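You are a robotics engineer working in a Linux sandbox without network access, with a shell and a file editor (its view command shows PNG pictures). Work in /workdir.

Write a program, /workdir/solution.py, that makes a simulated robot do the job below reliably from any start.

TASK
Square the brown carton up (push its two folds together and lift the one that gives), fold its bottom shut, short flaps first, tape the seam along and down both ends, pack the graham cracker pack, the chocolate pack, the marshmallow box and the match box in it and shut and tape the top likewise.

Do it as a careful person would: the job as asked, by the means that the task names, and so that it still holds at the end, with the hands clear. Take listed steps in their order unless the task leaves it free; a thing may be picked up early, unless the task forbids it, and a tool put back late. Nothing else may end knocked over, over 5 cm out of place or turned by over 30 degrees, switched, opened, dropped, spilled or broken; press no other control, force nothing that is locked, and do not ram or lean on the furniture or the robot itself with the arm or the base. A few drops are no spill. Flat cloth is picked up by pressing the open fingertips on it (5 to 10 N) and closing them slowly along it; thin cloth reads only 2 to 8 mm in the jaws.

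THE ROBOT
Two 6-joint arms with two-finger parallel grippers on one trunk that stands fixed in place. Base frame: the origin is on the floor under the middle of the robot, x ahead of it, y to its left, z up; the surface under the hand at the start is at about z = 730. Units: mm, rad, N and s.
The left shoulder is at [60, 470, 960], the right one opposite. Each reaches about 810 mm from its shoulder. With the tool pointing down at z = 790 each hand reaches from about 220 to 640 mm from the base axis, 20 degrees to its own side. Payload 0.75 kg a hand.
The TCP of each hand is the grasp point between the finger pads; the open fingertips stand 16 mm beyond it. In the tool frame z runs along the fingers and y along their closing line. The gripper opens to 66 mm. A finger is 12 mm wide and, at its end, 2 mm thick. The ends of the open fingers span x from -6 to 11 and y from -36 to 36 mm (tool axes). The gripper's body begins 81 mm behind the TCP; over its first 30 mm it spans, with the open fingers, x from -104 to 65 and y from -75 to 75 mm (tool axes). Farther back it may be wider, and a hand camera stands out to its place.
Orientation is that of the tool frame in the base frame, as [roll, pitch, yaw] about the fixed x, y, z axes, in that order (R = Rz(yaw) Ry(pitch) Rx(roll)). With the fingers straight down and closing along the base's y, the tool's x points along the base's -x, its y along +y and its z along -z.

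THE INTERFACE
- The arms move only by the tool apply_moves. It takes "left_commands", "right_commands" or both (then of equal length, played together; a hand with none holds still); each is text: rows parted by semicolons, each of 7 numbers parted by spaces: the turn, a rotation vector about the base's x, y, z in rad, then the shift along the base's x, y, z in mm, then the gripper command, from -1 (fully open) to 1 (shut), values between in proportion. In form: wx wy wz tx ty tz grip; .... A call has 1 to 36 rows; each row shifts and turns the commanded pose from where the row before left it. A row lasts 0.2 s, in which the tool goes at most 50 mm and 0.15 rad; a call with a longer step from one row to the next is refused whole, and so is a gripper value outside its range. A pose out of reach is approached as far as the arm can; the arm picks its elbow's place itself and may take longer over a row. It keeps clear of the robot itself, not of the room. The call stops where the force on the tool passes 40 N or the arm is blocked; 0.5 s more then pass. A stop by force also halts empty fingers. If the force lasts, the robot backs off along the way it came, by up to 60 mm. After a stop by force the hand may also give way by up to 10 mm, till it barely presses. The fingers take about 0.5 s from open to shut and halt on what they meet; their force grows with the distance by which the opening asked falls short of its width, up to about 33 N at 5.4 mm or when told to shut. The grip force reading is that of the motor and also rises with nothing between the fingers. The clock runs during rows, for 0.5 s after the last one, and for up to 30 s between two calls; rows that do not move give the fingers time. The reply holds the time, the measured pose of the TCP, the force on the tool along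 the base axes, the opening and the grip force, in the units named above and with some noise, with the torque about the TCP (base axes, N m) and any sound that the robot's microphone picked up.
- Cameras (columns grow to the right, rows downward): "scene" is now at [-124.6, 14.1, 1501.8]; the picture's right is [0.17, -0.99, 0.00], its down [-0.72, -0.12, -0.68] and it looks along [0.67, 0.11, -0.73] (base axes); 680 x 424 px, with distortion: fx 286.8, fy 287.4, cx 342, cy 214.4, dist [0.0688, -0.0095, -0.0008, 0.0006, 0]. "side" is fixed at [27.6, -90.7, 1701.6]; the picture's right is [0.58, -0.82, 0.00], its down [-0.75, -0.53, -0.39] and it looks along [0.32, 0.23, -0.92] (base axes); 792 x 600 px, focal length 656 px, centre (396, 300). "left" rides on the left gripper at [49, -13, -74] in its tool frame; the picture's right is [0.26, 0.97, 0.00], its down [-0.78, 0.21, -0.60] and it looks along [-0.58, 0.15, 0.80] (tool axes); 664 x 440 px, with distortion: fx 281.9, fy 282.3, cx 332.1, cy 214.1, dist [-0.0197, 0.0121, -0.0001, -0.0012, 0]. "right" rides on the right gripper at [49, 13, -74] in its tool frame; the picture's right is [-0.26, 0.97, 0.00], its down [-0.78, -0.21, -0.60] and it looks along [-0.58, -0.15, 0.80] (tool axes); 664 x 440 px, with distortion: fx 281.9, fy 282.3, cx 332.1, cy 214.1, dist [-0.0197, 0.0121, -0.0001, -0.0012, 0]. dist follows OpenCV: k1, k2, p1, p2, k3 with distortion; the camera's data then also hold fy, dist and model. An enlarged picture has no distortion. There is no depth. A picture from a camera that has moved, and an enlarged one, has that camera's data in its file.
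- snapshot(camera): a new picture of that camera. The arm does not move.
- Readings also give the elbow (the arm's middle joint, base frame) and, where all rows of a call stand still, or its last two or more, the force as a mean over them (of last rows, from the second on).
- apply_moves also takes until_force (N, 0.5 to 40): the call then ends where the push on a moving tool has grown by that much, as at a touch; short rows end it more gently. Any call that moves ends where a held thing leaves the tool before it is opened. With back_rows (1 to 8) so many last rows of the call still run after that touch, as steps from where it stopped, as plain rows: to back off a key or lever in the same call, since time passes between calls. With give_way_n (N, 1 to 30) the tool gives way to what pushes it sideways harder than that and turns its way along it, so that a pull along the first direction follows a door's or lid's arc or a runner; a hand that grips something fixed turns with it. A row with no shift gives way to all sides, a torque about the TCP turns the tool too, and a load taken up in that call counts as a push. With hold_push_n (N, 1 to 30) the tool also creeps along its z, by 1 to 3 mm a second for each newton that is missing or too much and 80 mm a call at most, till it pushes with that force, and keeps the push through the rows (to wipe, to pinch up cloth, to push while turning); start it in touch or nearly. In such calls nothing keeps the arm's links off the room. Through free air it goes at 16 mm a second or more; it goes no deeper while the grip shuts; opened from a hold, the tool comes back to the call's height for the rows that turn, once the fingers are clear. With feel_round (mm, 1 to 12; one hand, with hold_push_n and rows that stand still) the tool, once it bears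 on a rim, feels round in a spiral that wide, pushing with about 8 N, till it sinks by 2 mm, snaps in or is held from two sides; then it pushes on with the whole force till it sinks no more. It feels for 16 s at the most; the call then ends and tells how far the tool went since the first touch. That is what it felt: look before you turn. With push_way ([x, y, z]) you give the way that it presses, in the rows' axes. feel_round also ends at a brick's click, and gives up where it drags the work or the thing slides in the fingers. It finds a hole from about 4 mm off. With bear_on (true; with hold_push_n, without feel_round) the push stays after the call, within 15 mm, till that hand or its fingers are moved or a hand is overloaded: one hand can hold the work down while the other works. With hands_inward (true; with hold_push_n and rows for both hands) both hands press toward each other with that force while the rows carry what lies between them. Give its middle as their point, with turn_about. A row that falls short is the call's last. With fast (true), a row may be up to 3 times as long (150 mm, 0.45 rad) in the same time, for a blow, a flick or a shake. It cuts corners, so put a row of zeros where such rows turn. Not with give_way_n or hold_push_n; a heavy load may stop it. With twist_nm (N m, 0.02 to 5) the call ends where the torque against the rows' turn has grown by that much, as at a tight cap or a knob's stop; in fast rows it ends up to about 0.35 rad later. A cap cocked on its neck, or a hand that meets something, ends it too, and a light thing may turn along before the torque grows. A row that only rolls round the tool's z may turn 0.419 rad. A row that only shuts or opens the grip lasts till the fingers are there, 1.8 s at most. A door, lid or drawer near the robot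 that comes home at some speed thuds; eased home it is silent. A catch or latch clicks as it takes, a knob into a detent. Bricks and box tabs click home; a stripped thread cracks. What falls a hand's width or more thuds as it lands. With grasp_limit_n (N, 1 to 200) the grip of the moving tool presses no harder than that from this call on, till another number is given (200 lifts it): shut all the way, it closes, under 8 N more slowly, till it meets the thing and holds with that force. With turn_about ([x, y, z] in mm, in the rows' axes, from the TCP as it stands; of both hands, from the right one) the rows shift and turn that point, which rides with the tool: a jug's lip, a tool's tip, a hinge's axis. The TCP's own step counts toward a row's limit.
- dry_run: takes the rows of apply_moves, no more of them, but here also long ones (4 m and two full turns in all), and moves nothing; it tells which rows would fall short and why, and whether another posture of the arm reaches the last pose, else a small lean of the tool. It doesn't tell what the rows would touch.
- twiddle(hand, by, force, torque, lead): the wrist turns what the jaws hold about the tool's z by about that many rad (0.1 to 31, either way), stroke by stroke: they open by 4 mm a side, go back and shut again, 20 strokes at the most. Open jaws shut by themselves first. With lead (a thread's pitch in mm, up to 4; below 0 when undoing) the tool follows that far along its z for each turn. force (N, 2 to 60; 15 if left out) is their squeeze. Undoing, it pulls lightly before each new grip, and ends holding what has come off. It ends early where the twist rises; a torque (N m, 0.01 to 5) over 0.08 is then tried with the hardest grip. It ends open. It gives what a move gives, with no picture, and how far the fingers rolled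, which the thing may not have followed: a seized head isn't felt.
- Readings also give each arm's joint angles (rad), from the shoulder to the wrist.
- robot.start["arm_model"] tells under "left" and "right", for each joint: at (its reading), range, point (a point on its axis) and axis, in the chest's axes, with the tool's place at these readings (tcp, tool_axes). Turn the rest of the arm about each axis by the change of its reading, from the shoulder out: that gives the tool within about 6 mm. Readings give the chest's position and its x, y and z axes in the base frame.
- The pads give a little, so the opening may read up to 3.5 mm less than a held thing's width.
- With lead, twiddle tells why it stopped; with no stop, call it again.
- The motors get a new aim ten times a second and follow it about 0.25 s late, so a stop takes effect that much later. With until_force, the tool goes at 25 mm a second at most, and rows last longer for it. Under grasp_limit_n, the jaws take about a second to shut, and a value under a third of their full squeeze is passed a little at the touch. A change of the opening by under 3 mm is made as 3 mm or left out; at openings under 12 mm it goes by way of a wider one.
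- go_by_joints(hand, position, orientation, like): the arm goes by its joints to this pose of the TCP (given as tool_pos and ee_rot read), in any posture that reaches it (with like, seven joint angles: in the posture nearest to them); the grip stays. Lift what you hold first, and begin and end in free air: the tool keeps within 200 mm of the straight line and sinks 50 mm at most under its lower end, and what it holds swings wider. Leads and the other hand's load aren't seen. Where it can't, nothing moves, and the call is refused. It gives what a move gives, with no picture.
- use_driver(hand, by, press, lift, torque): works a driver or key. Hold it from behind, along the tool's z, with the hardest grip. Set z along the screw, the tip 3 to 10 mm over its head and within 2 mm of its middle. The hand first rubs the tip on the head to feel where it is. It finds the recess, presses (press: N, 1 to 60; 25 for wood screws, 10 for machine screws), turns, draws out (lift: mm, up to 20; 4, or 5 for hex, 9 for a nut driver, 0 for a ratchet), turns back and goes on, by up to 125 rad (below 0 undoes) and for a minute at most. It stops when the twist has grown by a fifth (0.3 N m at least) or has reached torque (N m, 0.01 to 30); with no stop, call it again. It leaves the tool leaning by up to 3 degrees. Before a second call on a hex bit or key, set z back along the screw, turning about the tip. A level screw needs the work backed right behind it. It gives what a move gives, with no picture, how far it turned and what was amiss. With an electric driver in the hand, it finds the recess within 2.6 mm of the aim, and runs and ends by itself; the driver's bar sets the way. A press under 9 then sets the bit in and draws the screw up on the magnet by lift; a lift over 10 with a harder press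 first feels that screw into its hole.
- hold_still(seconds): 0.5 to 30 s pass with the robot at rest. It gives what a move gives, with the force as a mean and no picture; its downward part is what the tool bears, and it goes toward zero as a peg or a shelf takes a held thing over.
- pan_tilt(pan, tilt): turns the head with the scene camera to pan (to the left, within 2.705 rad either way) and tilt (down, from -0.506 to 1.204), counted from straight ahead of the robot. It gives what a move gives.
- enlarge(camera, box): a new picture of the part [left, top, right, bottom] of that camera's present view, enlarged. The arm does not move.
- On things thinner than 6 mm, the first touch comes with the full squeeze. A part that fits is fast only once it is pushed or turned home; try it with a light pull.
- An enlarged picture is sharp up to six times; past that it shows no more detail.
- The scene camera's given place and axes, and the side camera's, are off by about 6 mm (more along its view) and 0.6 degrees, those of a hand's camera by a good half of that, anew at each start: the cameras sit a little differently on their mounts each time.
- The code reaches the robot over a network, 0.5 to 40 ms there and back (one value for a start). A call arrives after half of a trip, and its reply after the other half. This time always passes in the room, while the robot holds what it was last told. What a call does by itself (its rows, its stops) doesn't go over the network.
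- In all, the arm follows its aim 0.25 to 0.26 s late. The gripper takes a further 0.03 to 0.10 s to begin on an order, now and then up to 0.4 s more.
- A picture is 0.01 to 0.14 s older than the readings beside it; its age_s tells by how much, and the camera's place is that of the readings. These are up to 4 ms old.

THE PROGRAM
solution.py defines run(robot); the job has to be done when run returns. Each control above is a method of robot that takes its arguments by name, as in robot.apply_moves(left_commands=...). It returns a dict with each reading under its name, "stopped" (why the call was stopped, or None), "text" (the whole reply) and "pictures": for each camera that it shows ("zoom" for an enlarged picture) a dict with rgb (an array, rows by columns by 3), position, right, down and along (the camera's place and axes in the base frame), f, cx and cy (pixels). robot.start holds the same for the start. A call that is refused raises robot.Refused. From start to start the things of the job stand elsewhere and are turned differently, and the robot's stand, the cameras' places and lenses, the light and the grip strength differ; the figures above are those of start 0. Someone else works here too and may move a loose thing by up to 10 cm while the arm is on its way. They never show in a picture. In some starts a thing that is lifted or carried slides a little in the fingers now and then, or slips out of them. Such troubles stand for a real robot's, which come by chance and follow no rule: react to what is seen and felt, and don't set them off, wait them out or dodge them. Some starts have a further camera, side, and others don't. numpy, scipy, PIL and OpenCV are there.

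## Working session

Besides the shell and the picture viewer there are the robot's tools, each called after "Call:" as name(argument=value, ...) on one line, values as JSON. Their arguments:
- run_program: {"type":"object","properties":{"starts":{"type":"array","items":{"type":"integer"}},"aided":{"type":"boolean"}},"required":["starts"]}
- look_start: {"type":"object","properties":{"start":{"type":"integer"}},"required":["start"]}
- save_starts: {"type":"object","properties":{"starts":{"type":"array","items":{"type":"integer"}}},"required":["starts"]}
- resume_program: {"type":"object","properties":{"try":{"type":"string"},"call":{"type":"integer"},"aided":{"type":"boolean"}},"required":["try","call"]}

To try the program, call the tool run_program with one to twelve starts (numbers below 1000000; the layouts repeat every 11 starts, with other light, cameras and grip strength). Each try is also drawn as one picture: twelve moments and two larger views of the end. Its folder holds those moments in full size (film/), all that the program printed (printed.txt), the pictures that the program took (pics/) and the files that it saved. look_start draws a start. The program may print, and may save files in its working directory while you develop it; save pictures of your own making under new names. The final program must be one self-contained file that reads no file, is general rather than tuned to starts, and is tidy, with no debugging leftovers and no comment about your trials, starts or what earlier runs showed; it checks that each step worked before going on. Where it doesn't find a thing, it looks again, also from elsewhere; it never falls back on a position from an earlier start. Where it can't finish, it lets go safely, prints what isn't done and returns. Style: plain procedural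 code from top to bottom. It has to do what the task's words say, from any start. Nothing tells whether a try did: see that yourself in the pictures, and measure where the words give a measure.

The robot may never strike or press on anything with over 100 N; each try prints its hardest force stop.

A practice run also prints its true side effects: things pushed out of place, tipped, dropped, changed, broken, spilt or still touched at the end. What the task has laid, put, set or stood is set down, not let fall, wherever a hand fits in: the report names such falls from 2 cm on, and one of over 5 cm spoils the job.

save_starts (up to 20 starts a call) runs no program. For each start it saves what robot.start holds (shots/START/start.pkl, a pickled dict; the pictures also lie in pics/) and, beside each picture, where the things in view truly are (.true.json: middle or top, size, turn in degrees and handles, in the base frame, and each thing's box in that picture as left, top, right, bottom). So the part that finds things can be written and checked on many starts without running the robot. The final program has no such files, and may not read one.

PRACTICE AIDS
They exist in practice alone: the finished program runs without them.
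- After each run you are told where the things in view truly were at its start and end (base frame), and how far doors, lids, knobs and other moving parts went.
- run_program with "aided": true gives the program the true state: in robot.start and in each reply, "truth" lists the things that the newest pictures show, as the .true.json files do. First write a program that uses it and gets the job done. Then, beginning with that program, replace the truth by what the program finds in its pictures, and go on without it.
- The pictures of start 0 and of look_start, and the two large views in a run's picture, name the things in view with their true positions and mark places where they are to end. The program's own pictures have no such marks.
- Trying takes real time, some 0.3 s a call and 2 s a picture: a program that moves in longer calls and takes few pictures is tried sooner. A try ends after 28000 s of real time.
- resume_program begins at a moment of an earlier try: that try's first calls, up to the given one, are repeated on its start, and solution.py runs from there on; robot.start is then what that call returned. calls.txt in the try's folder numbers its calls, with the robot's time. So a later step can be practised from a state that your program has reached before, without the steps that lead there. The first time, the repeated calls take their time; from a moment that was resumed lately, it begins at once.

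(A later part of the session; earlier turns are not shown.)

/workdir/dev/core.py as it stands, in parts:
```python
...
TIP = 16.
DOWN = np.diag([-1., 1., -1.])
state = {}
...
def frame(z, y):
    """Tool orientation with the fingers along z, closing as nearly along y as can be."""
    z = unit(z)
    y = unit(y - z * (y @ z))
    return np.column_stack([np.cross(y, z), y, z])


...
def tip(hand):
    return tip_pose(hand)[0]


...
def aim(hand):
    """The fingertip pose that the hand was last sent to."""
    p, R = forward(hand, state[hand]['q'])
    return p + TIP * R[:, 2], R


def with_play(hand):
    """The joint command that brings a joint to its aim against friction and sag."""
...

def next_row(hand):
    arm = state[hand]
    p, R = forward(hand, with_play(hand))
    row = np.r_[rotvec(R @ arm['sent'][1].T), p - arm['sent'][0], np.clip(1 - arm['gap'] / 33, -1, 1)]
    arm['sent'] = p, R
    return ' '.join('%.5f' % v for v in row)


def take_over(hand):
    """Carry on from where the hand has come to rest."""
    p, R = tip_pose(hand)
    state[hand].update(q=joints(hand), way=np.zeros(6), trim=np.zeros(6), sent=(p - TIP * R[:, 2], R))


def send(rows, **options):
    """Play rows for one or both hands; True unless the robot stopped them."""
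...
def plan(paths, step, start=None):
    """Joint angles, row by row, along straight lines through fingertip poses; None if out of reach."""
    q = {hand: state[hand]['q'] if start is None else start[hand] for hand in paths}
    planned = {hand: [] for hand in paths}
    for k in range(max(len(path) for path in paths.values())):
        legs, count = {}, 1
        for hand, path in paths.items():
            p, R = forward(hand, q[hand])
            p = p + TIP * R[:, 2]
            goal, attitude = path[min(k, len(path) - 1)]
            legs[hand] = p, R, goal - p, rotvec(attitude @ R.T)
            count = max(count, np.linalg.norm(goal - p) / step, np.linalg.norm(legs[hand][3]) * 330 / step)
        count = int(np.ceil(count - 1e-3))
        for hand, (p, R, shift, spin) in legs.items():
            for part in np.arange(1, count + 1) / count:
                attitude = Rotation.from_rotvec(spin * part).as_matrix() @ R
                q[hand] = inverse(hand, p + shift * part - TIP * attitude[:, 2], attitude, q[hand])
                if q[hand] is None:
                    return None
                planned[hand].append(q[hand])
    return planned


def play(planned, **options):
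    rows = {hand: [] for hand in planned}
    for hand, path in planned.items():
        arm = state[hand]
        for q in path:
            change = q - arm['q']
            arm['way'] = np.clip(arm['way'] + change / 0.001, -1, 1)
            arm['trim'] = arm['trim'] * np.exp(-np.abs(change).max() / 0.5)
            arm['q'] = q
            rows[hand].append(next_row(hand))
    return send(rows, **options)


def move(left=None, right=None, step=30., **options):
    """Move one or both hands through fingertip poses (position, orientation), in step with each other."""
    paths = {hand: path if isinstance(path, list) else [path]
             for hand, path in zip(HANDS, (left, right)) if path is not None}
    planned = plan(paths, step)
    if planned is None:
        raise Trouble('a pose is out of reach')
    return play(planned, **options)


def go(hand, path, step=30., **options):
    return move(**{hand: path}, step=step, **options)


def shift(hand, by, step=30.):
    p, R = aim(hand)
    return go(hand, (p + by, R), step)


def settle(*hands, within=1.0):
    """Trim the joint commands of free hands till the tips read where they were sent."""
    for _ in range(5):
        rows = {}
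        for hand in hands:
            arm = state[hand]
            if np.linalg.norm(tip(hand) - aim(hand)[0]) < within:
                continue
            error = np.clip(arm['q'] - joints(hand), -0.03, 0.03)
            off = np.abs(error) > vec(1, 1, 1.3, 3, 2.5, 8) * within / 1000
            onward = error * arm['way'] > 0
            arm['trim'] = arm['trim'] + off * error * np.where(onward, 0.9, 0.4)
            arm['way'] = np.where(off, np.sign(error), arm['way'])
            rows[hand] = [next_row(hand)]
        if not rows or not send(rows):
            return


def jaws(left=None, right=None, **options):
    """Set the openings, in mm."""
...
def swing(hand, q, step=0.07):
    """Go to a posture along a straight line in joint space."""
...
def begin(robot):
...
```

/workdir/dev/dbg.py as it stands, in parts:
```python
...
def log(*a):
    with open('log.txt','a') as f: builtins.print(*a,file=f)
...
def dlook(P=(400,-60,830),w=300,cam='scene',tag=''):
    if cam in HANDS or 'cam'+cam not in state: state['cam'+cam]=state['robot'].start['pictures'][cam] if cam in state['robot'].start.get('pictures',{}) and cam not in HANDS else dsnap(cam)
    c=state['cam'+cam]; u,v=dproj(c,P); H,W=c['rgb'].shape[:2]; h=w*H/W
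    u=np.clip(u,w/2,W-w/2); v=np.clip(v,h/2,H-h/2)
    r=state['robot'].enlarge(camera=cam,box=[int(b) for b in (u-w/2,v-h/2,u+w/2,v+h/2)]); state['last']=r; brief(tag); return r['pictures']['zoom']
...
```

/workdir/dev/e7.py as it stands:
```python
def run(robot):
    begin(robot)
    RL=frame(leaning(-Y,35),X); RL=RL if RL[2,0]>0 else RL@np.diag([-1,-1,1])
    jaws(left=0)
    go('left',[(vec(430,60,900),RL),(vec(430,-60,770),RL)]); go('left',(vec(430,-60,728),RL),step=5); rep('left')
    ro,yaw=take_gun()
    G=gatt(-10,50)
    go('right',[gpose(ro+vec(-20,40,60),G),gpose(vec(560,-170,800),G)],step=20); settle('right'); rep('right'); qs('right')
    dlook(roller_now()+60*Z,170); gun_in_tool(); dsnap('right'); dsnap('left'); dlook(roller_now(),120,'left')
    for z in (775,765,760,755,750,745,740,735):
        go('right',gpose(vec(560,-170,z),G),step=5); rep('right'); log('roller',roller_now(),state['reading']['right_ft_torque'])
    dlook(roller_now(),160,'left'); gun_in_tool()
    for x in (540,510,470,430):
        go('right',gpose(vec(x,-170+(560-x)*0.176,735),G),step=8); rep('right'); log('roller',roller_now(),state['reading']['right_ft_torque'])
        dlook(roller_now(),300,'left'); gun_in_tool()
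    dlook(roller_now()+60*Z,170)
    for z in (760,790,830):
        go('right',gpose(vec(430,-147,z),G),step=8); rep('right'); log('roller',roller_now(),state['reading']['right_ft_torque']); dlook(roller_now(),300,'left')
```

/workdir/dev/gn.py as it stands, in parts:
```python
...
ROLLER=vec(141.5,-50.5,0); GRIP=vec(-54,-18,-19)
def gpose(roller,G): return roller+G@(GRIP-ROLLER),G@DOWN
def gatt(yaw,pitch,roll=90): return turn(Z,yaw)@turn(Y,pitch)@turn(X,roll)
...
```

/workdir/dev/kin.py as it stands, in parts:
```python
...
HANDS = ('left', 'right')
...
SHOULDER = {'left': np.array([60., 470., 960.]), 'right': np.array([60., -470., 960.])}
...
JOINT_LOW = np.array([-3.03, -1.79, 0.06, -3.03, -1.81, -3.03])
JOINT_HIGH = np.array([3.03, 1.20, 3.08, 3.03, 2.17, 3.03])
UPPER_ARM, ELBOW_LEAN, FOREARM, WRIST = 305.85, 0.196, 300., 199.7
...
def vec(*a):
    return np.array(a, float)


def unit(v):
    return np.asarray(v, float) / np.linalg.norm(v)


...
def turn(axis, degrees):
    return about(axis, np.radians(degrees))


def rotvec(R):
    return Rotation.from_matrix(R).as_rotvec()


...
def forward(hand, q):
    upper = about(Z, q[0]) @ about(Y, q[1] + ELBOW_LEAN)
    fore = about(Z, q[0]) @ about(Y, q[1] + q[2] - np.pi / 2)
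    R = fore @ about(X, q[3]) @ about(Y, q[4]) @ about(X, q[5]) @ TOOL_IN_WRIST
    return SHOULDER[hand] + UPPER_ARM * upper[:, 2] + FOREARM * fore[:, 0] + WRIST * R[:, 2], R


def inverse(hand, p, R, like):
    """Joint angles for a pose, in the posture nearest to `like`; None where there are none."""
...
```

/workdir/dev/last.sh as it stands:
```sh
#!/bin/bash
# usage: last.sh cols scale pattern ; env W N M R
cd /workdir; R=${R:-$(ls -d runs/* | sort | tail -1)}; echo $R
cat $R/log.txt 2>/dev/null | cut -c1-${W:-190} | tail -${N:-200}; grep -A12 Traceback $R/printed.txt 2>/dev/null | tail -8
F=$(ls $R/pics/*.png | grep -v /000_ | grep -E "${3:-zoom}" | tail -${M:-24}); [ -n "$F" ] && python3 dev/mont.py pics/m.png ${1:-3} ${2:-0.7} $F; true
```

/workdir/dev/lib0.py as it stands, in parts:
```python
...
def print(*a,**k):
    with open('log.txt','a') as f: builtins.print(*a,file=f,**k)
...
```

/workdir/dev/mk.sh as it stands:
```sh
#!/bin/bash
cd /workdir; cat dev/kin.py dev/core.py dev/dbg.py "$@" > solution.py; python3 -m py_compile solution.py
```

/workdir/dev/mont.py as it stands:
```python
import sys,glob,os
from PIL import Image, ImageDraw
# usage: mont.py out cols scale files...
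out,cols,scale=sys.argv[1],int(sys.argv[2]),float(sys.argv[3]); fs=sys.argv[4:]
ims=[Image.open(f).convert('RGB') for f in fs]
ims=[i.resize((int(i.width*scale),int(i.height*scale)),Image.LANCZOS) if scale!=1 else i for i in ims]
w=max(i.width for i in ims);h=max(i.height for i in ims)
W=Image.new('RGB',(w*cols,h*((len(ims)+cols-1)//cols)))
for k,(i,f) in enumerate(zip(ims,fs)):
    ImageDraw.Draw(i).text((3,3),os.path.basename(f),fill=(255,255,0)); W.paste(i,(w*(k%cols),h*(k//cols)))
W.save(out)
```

View /workdir/pics/m.png

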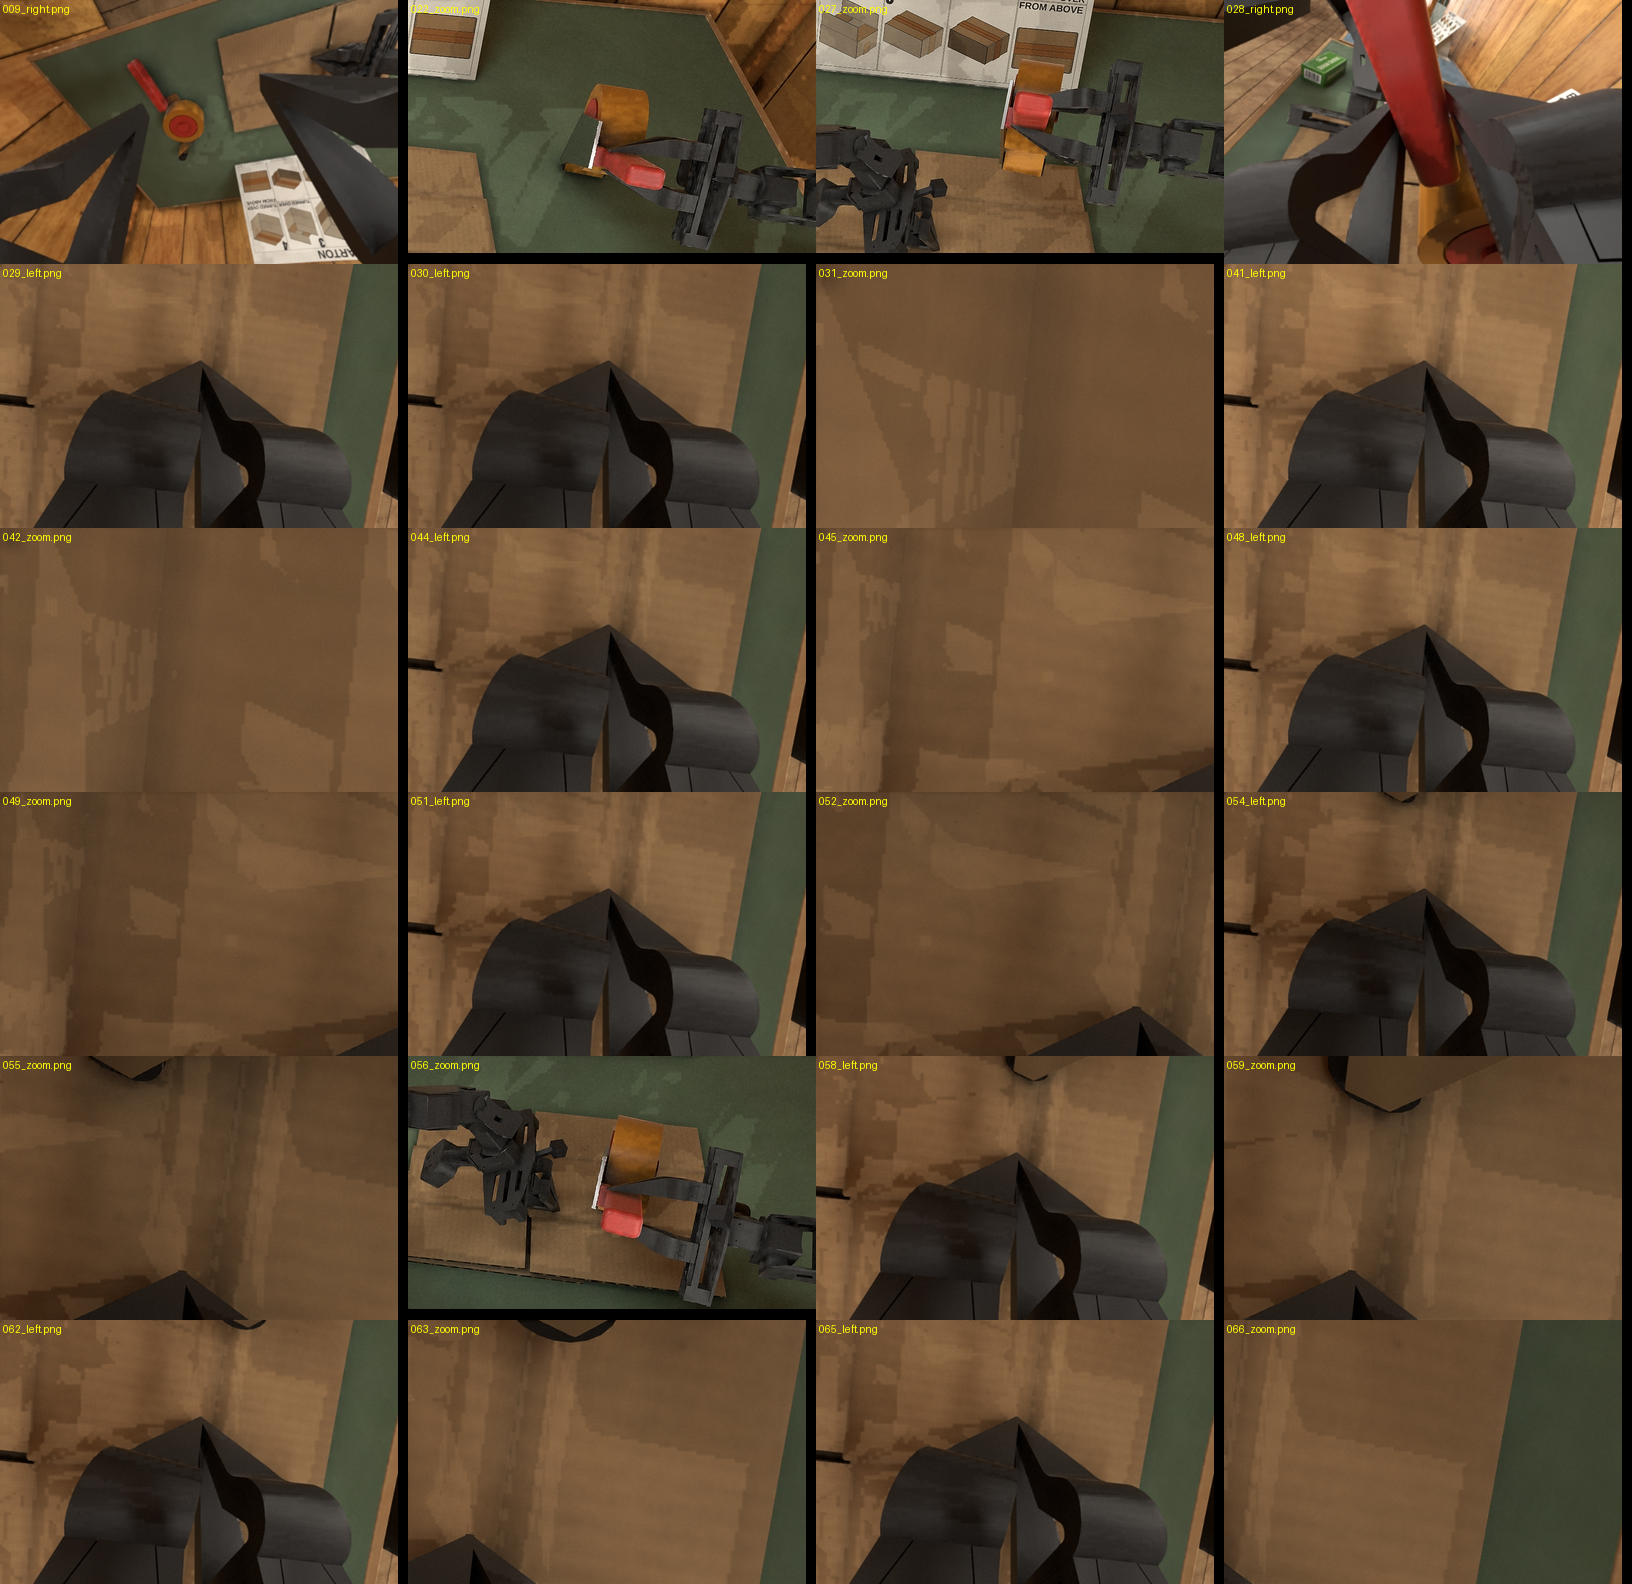

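```bash
cd /workdir && ls runs/025_start10/film; python3 -c "
from PIL import Image
i=Image.open('runs/025_start10/film.png'); print(i.size); w,h=i.size
i.crop((0,int(h*0.55),w,h)).save('pics/m.png')"
```

```text
00_0s.png
01_8s.png
02_13s.png
03_13s.png
04_19s.png
05_31s.png
06_38s.png
07_43s.png
08_49s.png
09_49s.png
10_55s.png
11_57s.png
(1280, 1000)
```

View /workdir/pics/m.png

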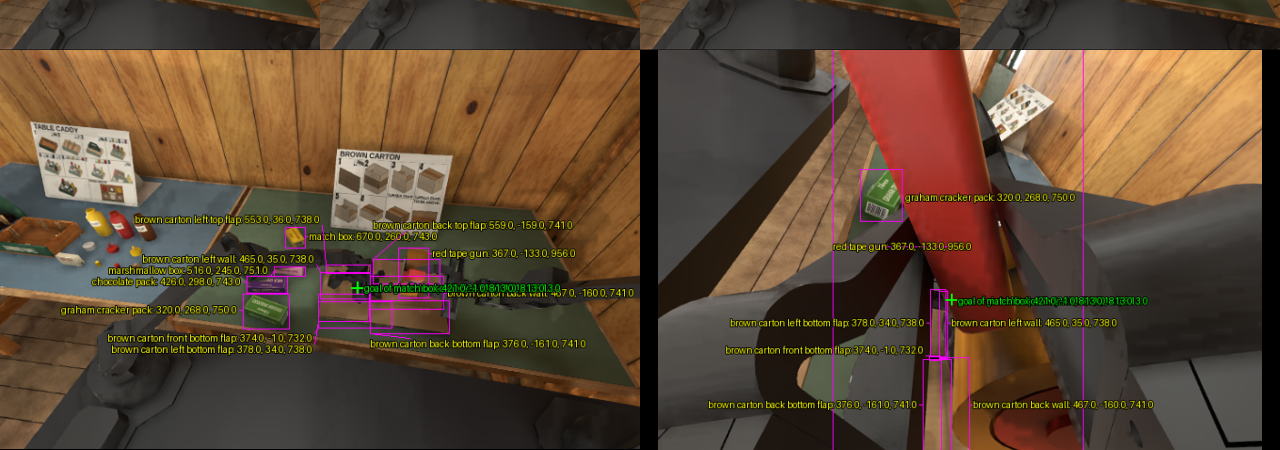

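```bash
cd /workdir && tail -3 runs/025_start10/calls.txt | cut -c1-150; python3 - <<'E'
import re
s=open('dev/dbg.py').read()
s+='''
CAM_AT={'left':vec(49,-13,-74),'right':vec(49,13,-74)}
CAM_ALONG={'left':unit(vec(-.58,.15,.80)),'right':unit(vec(-.58,-.15,.80))}
def peek(h,P,way,dist=220,w=300,tag='',step=30):
    """hand camera looks at P along way; picks the roll nearest in joint space"""
    way=unit(way); best=None; a=CAM_ALONG[h]; A=frame(a,Y)
    for roll in range(0,360,15):
        R=frame(way,Z if abs(way[2])<.9 else X)@turn(Z,roll)@A.T; p=P-dist*way-R@CAM_AT[h]
        if min((p+R@vec(x,y,z))[2] for x in(-104,65) for y in (-75,75) for z in(-81,-140))<790: continue
        q=inverse(h,p,R,state[h]['q'])
        if q is None: continue
        c=np.abs(q-state[h]['q']).sum()
        if best is None or c<best[0]: best=(c,q)
    if best is None: return log('peek out of reach',tag)
    swing(h,best[1]); return dlook(P,w,h,tag)
'''
open('dev/dbg.py','w').write(s)
E
cat > dev/e8.py <<'E'
def run(robot):
    begin(robot)
    shift('left',150*Z+100*Y); jaws(left=66)
    G=gatt(-10,50); ro=vec(430,-147,900)
    go('right',gpose(ro,G)); 
    peek('left',ro+30*Z,-Y,250,330,'side')
    peek('left',ro,-Y,250,110,'side')
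    go('right',gpose(ro,gatt(40,20)));peek('left',ro,-Y,250,130,'front')
    go('right',gpose(ro+60*Z,gatt(60,-10)));peek('left',ro+60*Z,-Y+0.3*Z,250,130,'front')
    go('right',gpose(ro+vec(-100,-100,0),gatt(-10,80)));dlook((480,-160,743),120); dlook(ro+vec(-100,-100,0),70)
E
dev/mk.sh dev/gn.py dev/e8.py
```

```text
57 56.5 s apply_moves
58 56.5 s snapshot
59 56.6 s enlarge
```

Call:
resume_program(try="025_start10", call=59, aided=true)

```text
start 10: the program crashed; ended at 58 s after 3 calls; force stops 0; side effects: campfire box back is still touched; campfire gun is still touched; campfire gun does not stay where it was left; picture: runs/026_start10/film.png
truly, at the start (base frame, mm): brown carton middle [460.0, 10.0, 732.0], turned -90.0 degrees; graham cracker pack middle [320.0, 268.0, 750.0], turned 77.0 degrees; brown carton inside top [415.0, 10.0, 813.0], turned -90.0 degrees; chocolate pack middle [426.0, 298.0, 743.0], turned 97.0 degrees; marshmallow box middle [516.0, 245.0, 751.0], turned -89.0 degrees; match box middle [670.0, 260.0, 743.0], turned 36.0 degrees; brown carton front bottom flap middle [369.0, 10.0, 732.0], turned to 0.0 degrees (shut 90.0, open 0.0); brown carton left bottom flap middle [373.0, 45.0, 738.0], turned to 0.0 degrees (shut 90.0, open 0.0); brown carton back bottom flap middle [369.0, -150.0, 741.0], turned to 0.0 degrees (shut 90.0, open 0.0); brown carton left wall middle [460.0, 45.0, 738.0], turned to 2.0 degrees (shut 90.0, open 0.0); brown carton back wall middle [460.0, -150.0, 741.0], turned to 178.0 degrees (shut 90.0, open 0.0); brown carton right bottom flap middle [373.0, -185.0, 735.0], turned to -0.0 degrees (shut 90.0, open 0.0); brown carton left top flap middle [547.0, 45.0, 738.0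], turned to 0.0 degrees (shut 90.0, open 0.0); brown carton front top flap middle [551.0, 10.0, 732.0], turned to 0.0 degrees (shut 90.0, open 0.0); brown carton back top flap middle [551.0, -150.0, 741.0], turned to 0.0 degrees (shut 90.0, open 0.0)
truly, at the end (base frame, mm): brown carton middle [466.0, 0.0, 732.0], turned -89.0 degrees; graham cracker pack middle [320.0, 268.0, 750.0], turned 77.0 degrees; brown carton inside top [421.0, -1.0, 813.0], turned -89.0 degrees; chocolate pack middle [426.0, 298.0, 743.0], turned 97.0 degrees; marshmallow box middle [516.0, 245.0, 751.0], turned -89.0 degrees; match box middle [670.0, 260.0, 743.0], turned 36.0 degrees; red tape gun middle [366.0, -133.0, 953.0], turned -16.0 degrees; brown carton front bottom flap middle [374.0, -1.0, 732.0], turned to 0.0 degrees (shut 90.0, open 0.0); brown carton back wall middle [467.0, -160.0, 741.0], turned to 178.0 degrees (shut 90.0, open 0.0); brown carton back bottom flap middle [376.0, -161.0, 741.0], turned to 0.0 degrees (shut 90.0, open 0.0); brown carton left wall middle [465.0, 35.0, 738.0], turned to 2.0 degrees (shut 90.0, open 0.0); brown carton left bottom flap middle [378.0, 34.0, 738.0], turned to 0.0 degrees (shut 90.0, open 0.0); brown carton right bottom flap middle [380.0, -196.0, 735.0], turned to -0.0 degrees (shut 90.0, open 0.0); brown carton front top flap middle [557.0, 0.0, 732.0], turned to 0.0 degrees (shut 90.0, open 0.0); brown carton back top flap middle [559.0, -159.0, 741.0], turned to 0.5 degrees (shut 90.0, open 0.0); brown carton left top flap middle [553.0, 36.0, 738.0], turned to 0.0 degrees (shut 90.0, open 0.0)
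truly, parts that move: brown carton front bottom flap turns from 90 (shut) to 0 (open) degrees: 0 at the start, 0 to 0 on the way, 0 at the end; brown carton left bottom flap turns from 90 (shut) to 0 (open) degrees: 0 at the start, 0 to 0 on the way, 0 at the end; brown carton back bottom flap turns from 90 (shut) to 0 (open) degrees: 0 at the start, 0 to 0 on the way, 0 at the end; brown carton left wall turns from 90 (shut) to 0 (open) degrees: 2 at the start, 2 to 2 on the way, 2 at the end; brown carton back wall turns from 90 (shut) to 0 (open) degrees: 178 at the start, 178 to 178 on the way, 178 at the end; brown carton right bottom flap turns from 90 (shut) to 0 (open) degrees: -0 at the start, -0 to -0 on the way, -0 at the end; brown carton left top flap turns from 90 (shut) to 0 (open) degrees: 0 at the start, 0 to 0 on the way, 0 at the end; brown carton front top flap turns from 90 (shut) to 0 (open) degrees: 0 at the start, 0 to 0 on the way, 0 at the end
Traceback (most recent call last):
  File "solution.py", line 357, in run
    shift('left',150*Z+100*Y); jaws(left=66)
    ~~~~~^^^^^^^^^^^^^^^^^^^^
  File "solution.py", line 217, in shift
    return go(hand, (p + by, R), step)
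  File "solution.py", line 212, in go
    return move(**{hand: path}, step=step, **options)
  File "solution.py", line 208, in move
    return play(planned, **options)
  File "solution.py", line 198, in play
    return send(rows, **options)
  File "solution.py", line 157, in send
    state['reading'] = state['robot'].apply_moves(**commands, **options)
                       ~~~~~~~~~~~~~~~~~~~~~~~~~~^^^^^^^^^^^^^^^^^^^^^^^
Refused: row 1 steps farther than a row can; nothing moved
```

```bash
cd /workdir && python3 - <<'E'
s=open('dev/core.py').read()
old=s[s.index('def next_row(hand):'):s.index('def take_over(hand):')]
new='''def next_rows(hands):
    """The rows that take the hands' commanded poses to their joint commands."""
    steps = {}
    for hand in hands:
        arm = state[hand]
        p, R = forward(hand, with_play(hand))
        steps[hand] = np.r_[rotvec(R @ arm['sent'][1].T), p - arm['sent'][0]]
        arm['sent'] = p, R
    count = 1 + int(max(max(np.linalg.norm(s[:3]) / 0.148, np.linalg.norm(s[3:]) / 49) for s in steps.values()))
    return {hand: [' '.join('%.5f' % v for v in np.r_[s / count, np.clip(1 - state[hand]['gap'] / 33, -1, 1)])] * count
            for hand, s in steps.items()}


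'''
s=s.replace(old,new)
old=s[s.index('def play(planned'):s.index('def move(')]
new='''def play(planned, **options):
    rows = {hand: [] for hand in planned}
    for postures in zip(*planned.values()):
        for hand, q in zip(planned, postures):
            arm = state[hand]
            change = q - arm['q']
            arm['way'] = np.clip(arm['way'] + change / 0.001, -1, 1)
            arm['trim'] = arm['trim'] * np.exp(-np.abs(change).max() / 0.5)
            arm['q'] = q
        for hand, more in next_rows(planned).items():
            rows[hand] += more
    return send(rows, **options)


'''
s=s.replace(old,new)
s=s.replace('''        rows = {}
        for hand in hands:
            arm = state[hand]
            if np.linalg.norm(tip(hand) - aim(hand)[0]) < within:
                continue
            error''','''        astray = [hand for hand in hands if np.linalg.norm(tip(hand) - aim(hand)[0]) > within]
        for hand in astray:
            arm = state[hand]
            error''').replace('''            rows[hand] = [next_row(hand)]
        if not rows or not send(rows):''','''        if not astray or not send(next_rows(astray)):''')
s=s.replace('''    rows = {}
    for hand, opening in zip(HANDS, (left, right)):
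        if opening is not None:
            state[hand]['gap'] = opening
            rows[hand] = [next_row(hand)]
    return send(rows, **options)''','''    openings = {hand: opening for hand, opening in zip(HANDS, (left, right)) if opening is not None}
    for hand, opening in openings.items():
        state[hand]['gap'] = opening
    return send(next_rows(openings), **options)''')
s=s.replace('''                q[hand] = inverse(hand, p + shift * part - TIP * attitude[:, 2], attitude, q[hand])
                if q[hand] is None:
                    return None
                planned[hand].append(q[hand])''','''                reached = inverse(hand, p + shift * part - TIP * attitude[:, 2], attitude, q[hand])
                if reached is None or np.abs(reached - q[hand]).max() > 0.35:
                    return None
                q[hand] = reached
                planned[hand].append(reached)''')
open('dev/core.py','w').write(s)
E
dev/mk.sh dev/gn.py dev/e7.py && python3 -W ignore dev/mock.py 10; dev/mk.sh dev/gn.py dev/e8.py
```

```text
mock ok 26 calls 47.8 s
```

Call:
resume_program(try="025_start10", call=59, aided=true)

```text
start 10: the program crashed; ended at 74 s after 15 calls; force stops 0; side effects: campfire gun is still touched; picture: runs/027_start10/film.png
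truly, at the start (base frame, mm): brown carton middle [460.0, 10.0, 732.0], turned -90.0 degrees; graham cracker pack middle [320.0, 268.0, 750.0], turned 77.0 degrees; brown carton inside top [415.0, 10.0, 813.0], turned -90.0 degrees; chocolate pack middle [426.0, 298.0, 743.0], turned 97.0 degrees; marshmallow box middle [516.0, 245.0, 751.0], turned -89.0 degrees; match box middle [670.0, 260.0, 743.0], turned 36.0 degrees; brown carton front bottom flap middle [369.0, 10.0, 732.0], turned to 0.0 degrees (shut 90.0, open 0.0); brown carton left bottom flap middle [373.0, 45.0, 738.0], turned to 0.0 degrees (shut 90.0, open 0.0); brown carton back bottom flap middle [369.0, -150.0, 741.0], turned to 0.0 degrees (shut 90.0, open 0.0); brown carton left wall middle [460.0, 45.0, 738.0], turned to 2.0 degrees (shut 90.0, open 0.0); brown carton back wall middle [460.0, -150.0, 741.0], turned to 178.0 degrees (shut 90.0, open 0.0); brown carton right bottom flap middle [373.0, -185.0, 735.0], turned to -0.0 degrees (shut 90.0, open 0.0); brown carton left top flap middle [547.0, 45.0, 738.0], turned to 0.0 degrees (shut 90.0, open 0.0); brown carton front top flap middle [551.0, 10.0, 732.0], turned to 0.0 degrees (shut 90.0, open 0.0); brown carton back top flap middle [551.0, -150.0, 741.0], turned to 0.0 degrees (shut 90.0, open 0.0)
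truly, at the end (base frame, mm): brown carton middle [464.0, 6.0, 732.0], turned -90.0 degrees; graham cracker pack middle [320.0, 268.0, 750.0], turned 77.0 degrees; brown carton inside top [419.0, 6.0, 813.0], turned -90.0 degrees; chocolate pack middle [426.0, 298.0, 743.0], turned 97.0 degrees; marshmallow box middle [516.0, 245.0, 751.0], turned -89.0 degrees; match box middle [670.0, 260.0, 743.0], turned 36.0 degrees; red tape gun middle [334.0, -220.0, 981.0], turned 38.0 degrees; brown carton left bottom flap middle [376.0, 41.0, 738.0], turned to 0.0 degrees (shut 90.0, open 0.0); brown carton front bottom flap middle [372.0, 6.0, 732.0], turned to 0.0 degrees (shut 90.0, open 0.0); brown carton left wall middle [464.0, 41.0, 738.0], turned to 2.0 degrees (shut 90.0, open 0.0); brown carton left top flap middle [551.0, 40.0, 738.0], turned to 0.0 degrees (shut 90.0, open 0.0); brown carton back bottom flap middle [371.0, -154.0, 741.0], turned to 0.0 degrees (shut 90.0, open 0.0); brown carton front top flap middle [555.0, 5.0, 732.0], turned to 0.0 degrees (shut 90.0, open 0.0); brown carton back wall middle [462.0, -154.0, 741.0], turned to 178.0 degrees (shut 90.0, open 0.0); brown carton back top flap middle [554.0, -155.0, 741.0], turned to 0.5 degrees (shut 90.0, open 0.0)
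truly, parts that move: brown carton front bottom flap turns from 90 (shut) to 0 (open) degrees: 0 at the start, 0 to 0 on the way, 0 at the end; brown carton left bottom flap turns from 90 (shut) to 0 (open) degrees: 0 at the start, 0 to 0 on the way, 0 at the end; brown carton back bottom flap turns from 90 (shut) to 0 (open) degrees: 0 at the start, 0 to 0 on the way, 0 at the end; brown carton left wall turns from 90 (shut) to 0 (open) degrees: 2 at the start, 2 to 2 on the way, 2 at the end; brown carton back wall turns from 90 (shut) to 0 (open) degrees: 178 at the start, 178 to 178 on the way, 178 at the end; brown carton right bottom flap turns from 90 (shut) to 0 (open) degrees: -0 at the start, -0 to -0 on the way, -0 at the end; brown carton left top flap turns from 90 (shut) to 0 (open) degrees: 0 at the start, 0 to 0 on the way, 0 at the end; brown carton front top flap turns from 90 (shut) to 0 (open) degrees: 0 at the start, 0 to 0 on the way, 0 at the end
Traceback (most recent call last):
  File "solution.py", line 365, in run
    go('right',gpose(ro+60*Z,gatt(60,-10)));peek('left',ro+60*Z,-Y+0.3*Z,250,130,'front')
    ~~^^^^^^^^^^^^^^^^^^^^^^^^^^^^^^^^^^^^^
  File "solution.py", line 219, in go
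    return move(**{hand: path}, step=step, **options)
  File "solution.py", line 214, in move
    raise Trouble('a pose is out of reach')
<run_path>.Trouble: a pose is out of reach
```

```bash
cd /workdir && W=150 dev/last.sh 3 0.8 'zoom' | grep -v '   T  C'
```

```text
runs/027_start10
   T side C[464, 6, 732] yaw-90 tilt0 gun[372, -135, 1025] yaw-15 tilt86 lbf=0 lw=2 fbf=0 ltf=0 bbf=0 ftf=0 bw=178 btf=0
   T side C[464, 6, 732] yaw-90 tilt0 gun[372, -135, 1026] yaw-15 tilt86 lbf=0 fbf=0 lw=2 ltf=0 ftf=0 bbf=0 bw=178 btf=0
   T front C[464, 6, 732] yaw-90 tilt0 gun[334, -220, 981] yaw38 tilt88 lbf=0 fbf=0 lw=2 ltf=0 bbf=0 ftf=0 bw=178 btf=0
  File "solution.py", line 365, in run
    go('right',gpose(ro+60*Z,gatt(60,-10)));peek('left',ro+60*Z,-Y+0.3*Z,250,130,'front')
    ~~^^^^^^^^^^^^^^^^^^^^^^^^^^^^^^^^^^^^^
  File "solution.py", line 219, in go
    return move(**{hand: path}, step=step, **options)
  File "solution.py", line 214, in move
    raise Trouble('a pose is out of reach')
<run_path>.Trouble: a pose is out of reach
```

View /workdir/pics/m.png

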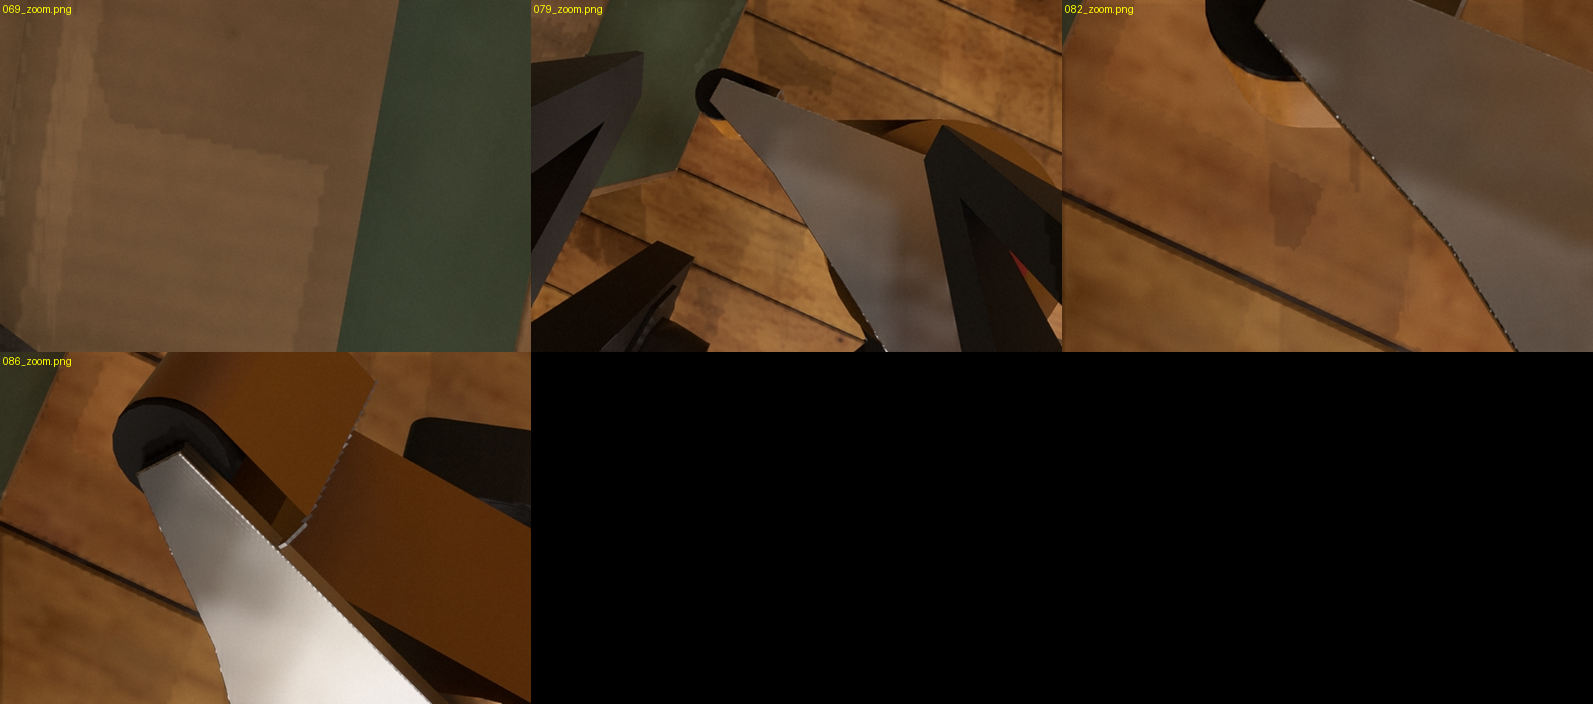

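```bash
cd /workdir
cat > /tmp/reach.py <<'E'
import numpy as np
G={}; exec(open('dev/kin.py').read()+open('dev/core.py').read()+open('dev/gn.py').read(),G); globals().update(G)
def stroke(c,psi,top,p1):
    s=turn(Z,psi)@X; c=vec(*c,top)
    return [(c+150*s-50*Z,p1),(c+127*s-50*Z,p1),(c+127*s+12*Z,p1),(c+90*s+12*Z,80),(c+12*Z,70),(c-100*s+12*Z,40),(c-127*s+12*Z,25),(c-127*s-55*Z,15),(c-135*s-55*Z,60)]
def ok(c,psi,top,p1):
    q=vec(0.3,.5,1.9,1.9,1.2,0); m=9; d=0
    for ro,p in stroke(c,psi,top,p1):
        P,R=gpose(ro,gatt(psi,p)); q=inverse('right',P-TIP*R[:,2],R,q)
        if q is None: return None
        m=min(m,abs(q[4])); d=max(d,np.linalg.norm(P-(TIP+WRIST)*R[:,2]-SHOULDER['right']))
    return m,d
for p1 in (100,130):
  for psi in (10,0,-15,-30,-45):
    print('p1',p1,'psi',psi)
    for cy in (0,-50,-100,-150):
        row=[]
        for cx in (300,340,380,420,460):
            a,b=ok((cx,cy),psi,917,p1),ok((cx,cy),psi,837,p1)
            row.append('%.1f/%d'%(min(a[0],b[0]),max(a[1],b[1])) if a and b else '   -   ')
        print('  ',cy,*row)
E
python3 /tmp/reach.py
```

```text
p1 100 psi 10
   0    -       -       -       -       -   
   -50    -    0.9/596    -       -       -   
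   -100    -    0.9/576    -       -       -   
   -150    -       -       -       -       -   
p1 100 psi 0
   0    -       -       -       -       -   
   -50    -       -       -       -       -   
   -100    -       -       -       -       -   
   -150    -       -       -    0.9/596    -   
p1 100 psi -15
   0    -       -       -       -       -   
   -50    -       -       -       -       -   
   -100    -       -       -       -       -   
   -150    -       -       -       -       -   
p1 100 psi -30
   0    -       -       -       -       -   
   -50    -       -       -       -       -   
   -100    -       -       -       -       -   
   -150    -       -       -       -       -   
p1 100 psi -45
   0    -       -       -       -       -   
   -50    -       -       -       -       -   
   -100    -       -       -       -       -   
   -150    -       -       -       -       -   
p1 130 psi 10
   0    -       -       -       -       -   
   -50    -       -       -       -       -   
   -100    -       -       -       -       -   
   -150    -       -       -       -       -   
p1 130 psi 0
   0    -       -       -       -       -   
   -50    -       -       -       -       -   
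   -100    -       -       -       -       -   
   -150    -       -       -       -       -   
p1 130 psi -15
   0    -       -       -       -       -   
   -50    -       -       -       -       -   
   -100    -       -       -       -       -   
   -150    -       -       -       -       -   
p1 130 psi -30
   0    -       -       -       -       -   
   -50    -       -       -       -       -   
   -100    -       -       -       -       -   
   -150    -       -       -       -       -   
p1 130 psi -45
   0    -       -       -       -       -   
   -50    -       -       -       -       -   
   -100    -       -       -       -       -   
   -150    -       -       -       -       -   
```

```bash
cd /workdir && cat >> /tmp/reach.py <<'E'
print('----')
JOINT_LOW[:]=-9; JOINT_HIGH[:]=9
for c,psi in (((360,-80),0),((380,-100),-20),((380,-100),20)):
  for top in (917,837):
    print(c,psi,top); q=vec(0.3,.5,1.9,1.9,1.2,0)
    for ro,p in stroke(c,psi,top,100):
        P,R=gpose(ro,gatt(psi,p)); w=P-(TIP+WRIST)*R[:,2]; q2=inverse('right',P-TIP*R[:,2],R,q)
        print('  ',p,w.round(),int(np.linalg.norm(w-SHOULDER['right'])),None if q2 is None else q2.round(2))
        if q2 is not None: q=q2
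E
python3 /tmp/reach.py | sed -n '/----/,$p'
```

```text
----
(360, -80) 0 917
   100 [ 576. -277. 1054.] 558 [0.36 0.81 0.99 1.66 1.22 1.5 ]
   100 [ 553. -277. 1054.] 537 [0.37 0.73 1.15 1.69 1.22 1.42]
   100 [ 553. -277. 1116.] 551 [0.37 0.67 1.05 1.63 1.2  1.59]
   80 [ 448. -277. 1127.] 464 [0.46 0.32 1.59 1.73 1.14 1.02]
   70 [ 324. -277. 1124.] 365 [0.63 0.   2.04 1.89 1.02 0.66]
   40 [ 131. -277. 1080.] 238 [ 1.22 -0.3   2.53  2.6   0.74 -0.46]
   25 [  70. -277. 1041.] 209 [ 1.52 -0.21  2.63  3.08  0.85 -1.09]
   15 [  53. -277.  944.] 194 [ 1.61  0.24  2.69  3.18  1.36 -1.32]
   60 [ 155. -277. 1048.] 232 [ 1.11 -0.16  2.55  2.55  0.91 -0.13]
(360, -80) 0 837
   100 [ 576. -277.  974.] 551 [0.36 0.93 1.05 1.72 1.24 1.31]
   100 [ 553. -277.  974.] 529 [0.37 0.85 1.21 1.75 1.24 1.23]
   100 [ 553. -277. 1036.] 534 [0.37 0.75 1.17 1.71 1.22 1.37]
   80 [ 448. -277. 1047.] 442 [0.46 0.43 1.7  1.83 1.18 0.78]
   70 [ 324. -277. 1044.] 337 [0.63 0.16 2.16 2.03 1.12 0.37]
   40 [ 131. -277. 1000.] 209 [ 1.22 -0.01  2.63  2.74  1.09 -0.68]
   25 [  70. -277.  961.] 193 [ 1.52  0.15  2.69  3.09  1.27 -1.12]
   15 [  53. -277.  864.] 215 [ 1.61  0.65  2.61  3.18  1.69 -1.3 ]
   60 [ 155. -277.  968.] 215 [ 1.11  0.16  2.61  2.65  1.24 -0.35]
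(380, -100) -20 917
   100 [ 516. -359. 1054.] 478 [0.24 0.52 1.52 1.86 1.05 1.2 ]
   100 [ 494. -351. 1054.] 459 [0.27 0.47 1.61 1.91 1.04 1.14]
   100 [ 494. -351. 1116.] 476 [0.27 0.38 1.53 1.8  0.99 1.34]
   80 [ 395. -315. 1127.] 405 [0.43 0.12 1.87 1.96 0.87 0.83]
   70 [ 279. -272. 1124.] 337 [ 0.73 -0.1   2.16  2.3   0.67  0.37]
   40 [  98. -207. 1080.] 291 [ 1.43 -0.1   2.33  3.47  0.69 -1.13]
   25 [  40. -185. 1041.] 296 [ 1.64  0.06  2.31  3.7   0.88 -1.51]
   15 [  24. -180.  944.] 292 [ 1.69  0.38  2.33  3.65  1.19 -1.52]
   60 [ 120. -215. 1048.] 276 [ 1.34 -0.03  2.39  3.3   0.8  -0.64]
(380, -100) -20 837
   100 [ 516. -359.  974.] 469 [0.24 0.67 1.57 1.96 1.12 0.99]
   100 [ 494. -351.  974.] 450 [0.27 0.62 1.66 2.   1.12 0.93]
   100 [ 494. -351. 1036.] 456 [0.27 0.5  1.63 1.93 1.06 1.09]
   80 [ 395. -315. 1047.] 379 [0.43 0.26 1.98 2.13 0.99 0.55]
   70 [ 279. -272. 1044.] 306 [0.73 0.07 2.28 2.5  0.89 0.09]
   40 [  98. -207. 1000.] 269 [ 1.43  0.14  2.42  3.39  1.   -1.01]
   25 [  40. -185.  961.] 285 [ 1.64  0.31  2.36  3.61  1.14 -1.34]
   15 [  24. -180.  864.] 307 [ 1.69  0.67  2.27  3.62  1.39 -1.4 ]
   60 [ 120. -215.  968.] 262 [ 1.34  0.24  2.44  3.27  1.12 -0.58]
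(380, -100) 20 917
   100 [ 650. -211. 1054.] 651 None
   100 [ 629. -219. 1054.] 628 None
   100 [ 629. -219. 1116.] 640 None
   80 [ 530. -255. 1127.] 543 [0.43 0.61 1.11 1.58 1.49 1.25]
   70 [ 413. -297. 1124.] 425 [0.45 0.2  1.78 1.61 1.47 0.81]
   40 [ 232. -363. 1080.] 235 [ 0.56 -0.31  2.54  1.7   1.41  0.03]
   25 [ 174. -384. 1041.] 164 [ 0.64 -0.4   2.79  1.79  1.37 -0.4 ]
   15 [ 158. -390.  944.] 127 [ 0.68  0.19  2.91  1.9   1.56 -1.27]
   60 [ 255. -355. 1048.] 242 [ 0.53 -0.13  2.51  1.71  1.44  0.23]
(380, -100) 20 837
   100 [ 650. -211.  974.] 644 None
   100 [ 629. -219.  974.] 621 None
   100 [ 629. -219. 1036.] 626 None
   80 [ 530. -255. 1047.] 524 [0.43 0.69 1.25 1.6  1.5  1.03]
   70 [ 413. -297. 1044.] 401 [0.45 0.33 1.89 1.63 1.49 0.57]
   40 [ 232. -363. 1000.] 206 [ 0.56 -0.01  2.64  1.75  1.47 -0.37]
   25 [ 174. -384.  961.] 142 [ 0.64  0.07  2.86  1.86  1.51 -0.94]
   15 [ 158. -390.  864.] 159 [ 0.68  0.75  2.81  1.88  1.7  -1.71]
   60 [ 255. -355.  968.] 226 [ 0.53  0.18  2.57  1.74  1.5  -0.14]
```

```bash
cd /workdir && cat > /tmp/reach.py <<'E'
import numpy as np
G={}; exec(open('dev/kin.py').read()+open('dev/core.py').read()+open('dev/gn.py').read(),G); globals().update(G)
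def stroke(c,psi,top,p1):
    s=turn(Z,psi)@X; c=vec(*c,top)
    return [(c+140*s-50*Z,p1),(c+127*s-50*Z,p1),(c+127*s+12*Z,p1-10),(c+90*s+12*Z,80),(c+12*Z,70),(c-100*s+12*Z,40),(c-127*s+12*Z,28),(c-127*s-55*Z,25),(c-135*s-55*Z,60)]
def ok(c,psi,top,p1,gam):
    q=vec(0.3,.5,1.9,1.9,1.2,0); m=0; d=0
    for ro,p in stroke(c,psi,top,p1):
        Gm=gatt(psi,p); P=ro+Gm@(vec(-54-(gam-90)*.5,-18,-19)-ROLLER); R=Gm@turn(Y,gam-90)@DOWN; q=inverse('right',P-TIP*R[:,2],R,q)
        if q is None: return None
        m=max(m,abs(q[3])); d=max(d,np.linalg.norm(P-(TIP+WRIST)*R[:,2]-SHOULDER['right']))
        if q[2]>2.85: return None
    return m,d
for gam,p1 in ((90,100),(105,100),(105,125)):
  for psi in (10,0,-10,-20):
    print('gam',gam,'p1',p1,'psi',psi)
    for cy in (-40,-80,-120):
        row=[]
        for cx in (340,360,380,400,420,440):
            a,b=ok((cx,cy),psi,917,p1,gam),ok((cx,cy),psi,837,p1,gam)
            row.append('%.1f/%d'%(max(a[0],b[0]),max(a[1],b[1])) if a and b else '   -   ')
        if any('/' in r for r in row): print('  %4d'%cy,*row)
E
python3 /tmp/reach.py
```

```text
gam 90 p1 100 psi 10
   -40 2.8/591    -       -       -       -       -   
   -80 2.8/574 2.6/592    -       -       -       -   
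gam 90 p1 100 psi 0
   -40    -       -    3.0/582 2.9/601    -       -   
   -80    -       -    3.0/568 2.9/586    -       -   
  -120    -       -    2.9/555 2.8/574 2.7/593    -   
gam 90 p1 100 psi -10
gam 90 p1 100 psi -20
gam 105 p1 100 psi 10
   -40 2.4/580    -       -       -       -       -   
   -80 2.3/562 2.2/580    -       -       -       -   
  -120    -    2.1/565 2.0/583    -       -       -   
gam 105 p1 100 psi 0
   -40 2.8/536 2.7/554 2.6/572    -       -       -   
   -80 2.7/520 2.6/538 2.6/557 2.5/575    -       -   
  -120 2.7/505 2.6/524 2.5/543 2.4/562 2.3/582    -   
gam 105 p1 100 psi -10
   -40    -    3.0/508 2.9/527 2.9/545 2.8/563 2.7/582
   -80    -    3.0/493 2.9/512 2.8/531 2.8/550 2.7/569
  -120    -    3.0/481 2.9/500 2.8/520 2.7/539 2.6/558
gam 105 p1 100 psi -20
   -40    -       -       -       -       -    3.0/535
   -80    -       -       -       -       -    3.0/523
  -120    -       -       -       -    3.0/494 2.9/513
gam 105 p1 125 psi 10
gam 105 p1 125 psi 0
   -80 2.7/572    -       -       -       -       -   
  -120 2.7/559 2.6/578    -       -       -       -   
gam 105 p1 125 psi -10
   -40    -    3.0/556 2.9/574    -       -       -   
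   -80    -    3.0/543 2.9/562    -       -       -   
  -120    -    3.0/532 2.9/552 2.8/571    -       -   
gam 105 p1 125 psi -20
   -80    -       -       -       -       -    3.0/569
  -120    -       -       -       -    3.0/542 2.9/562
```

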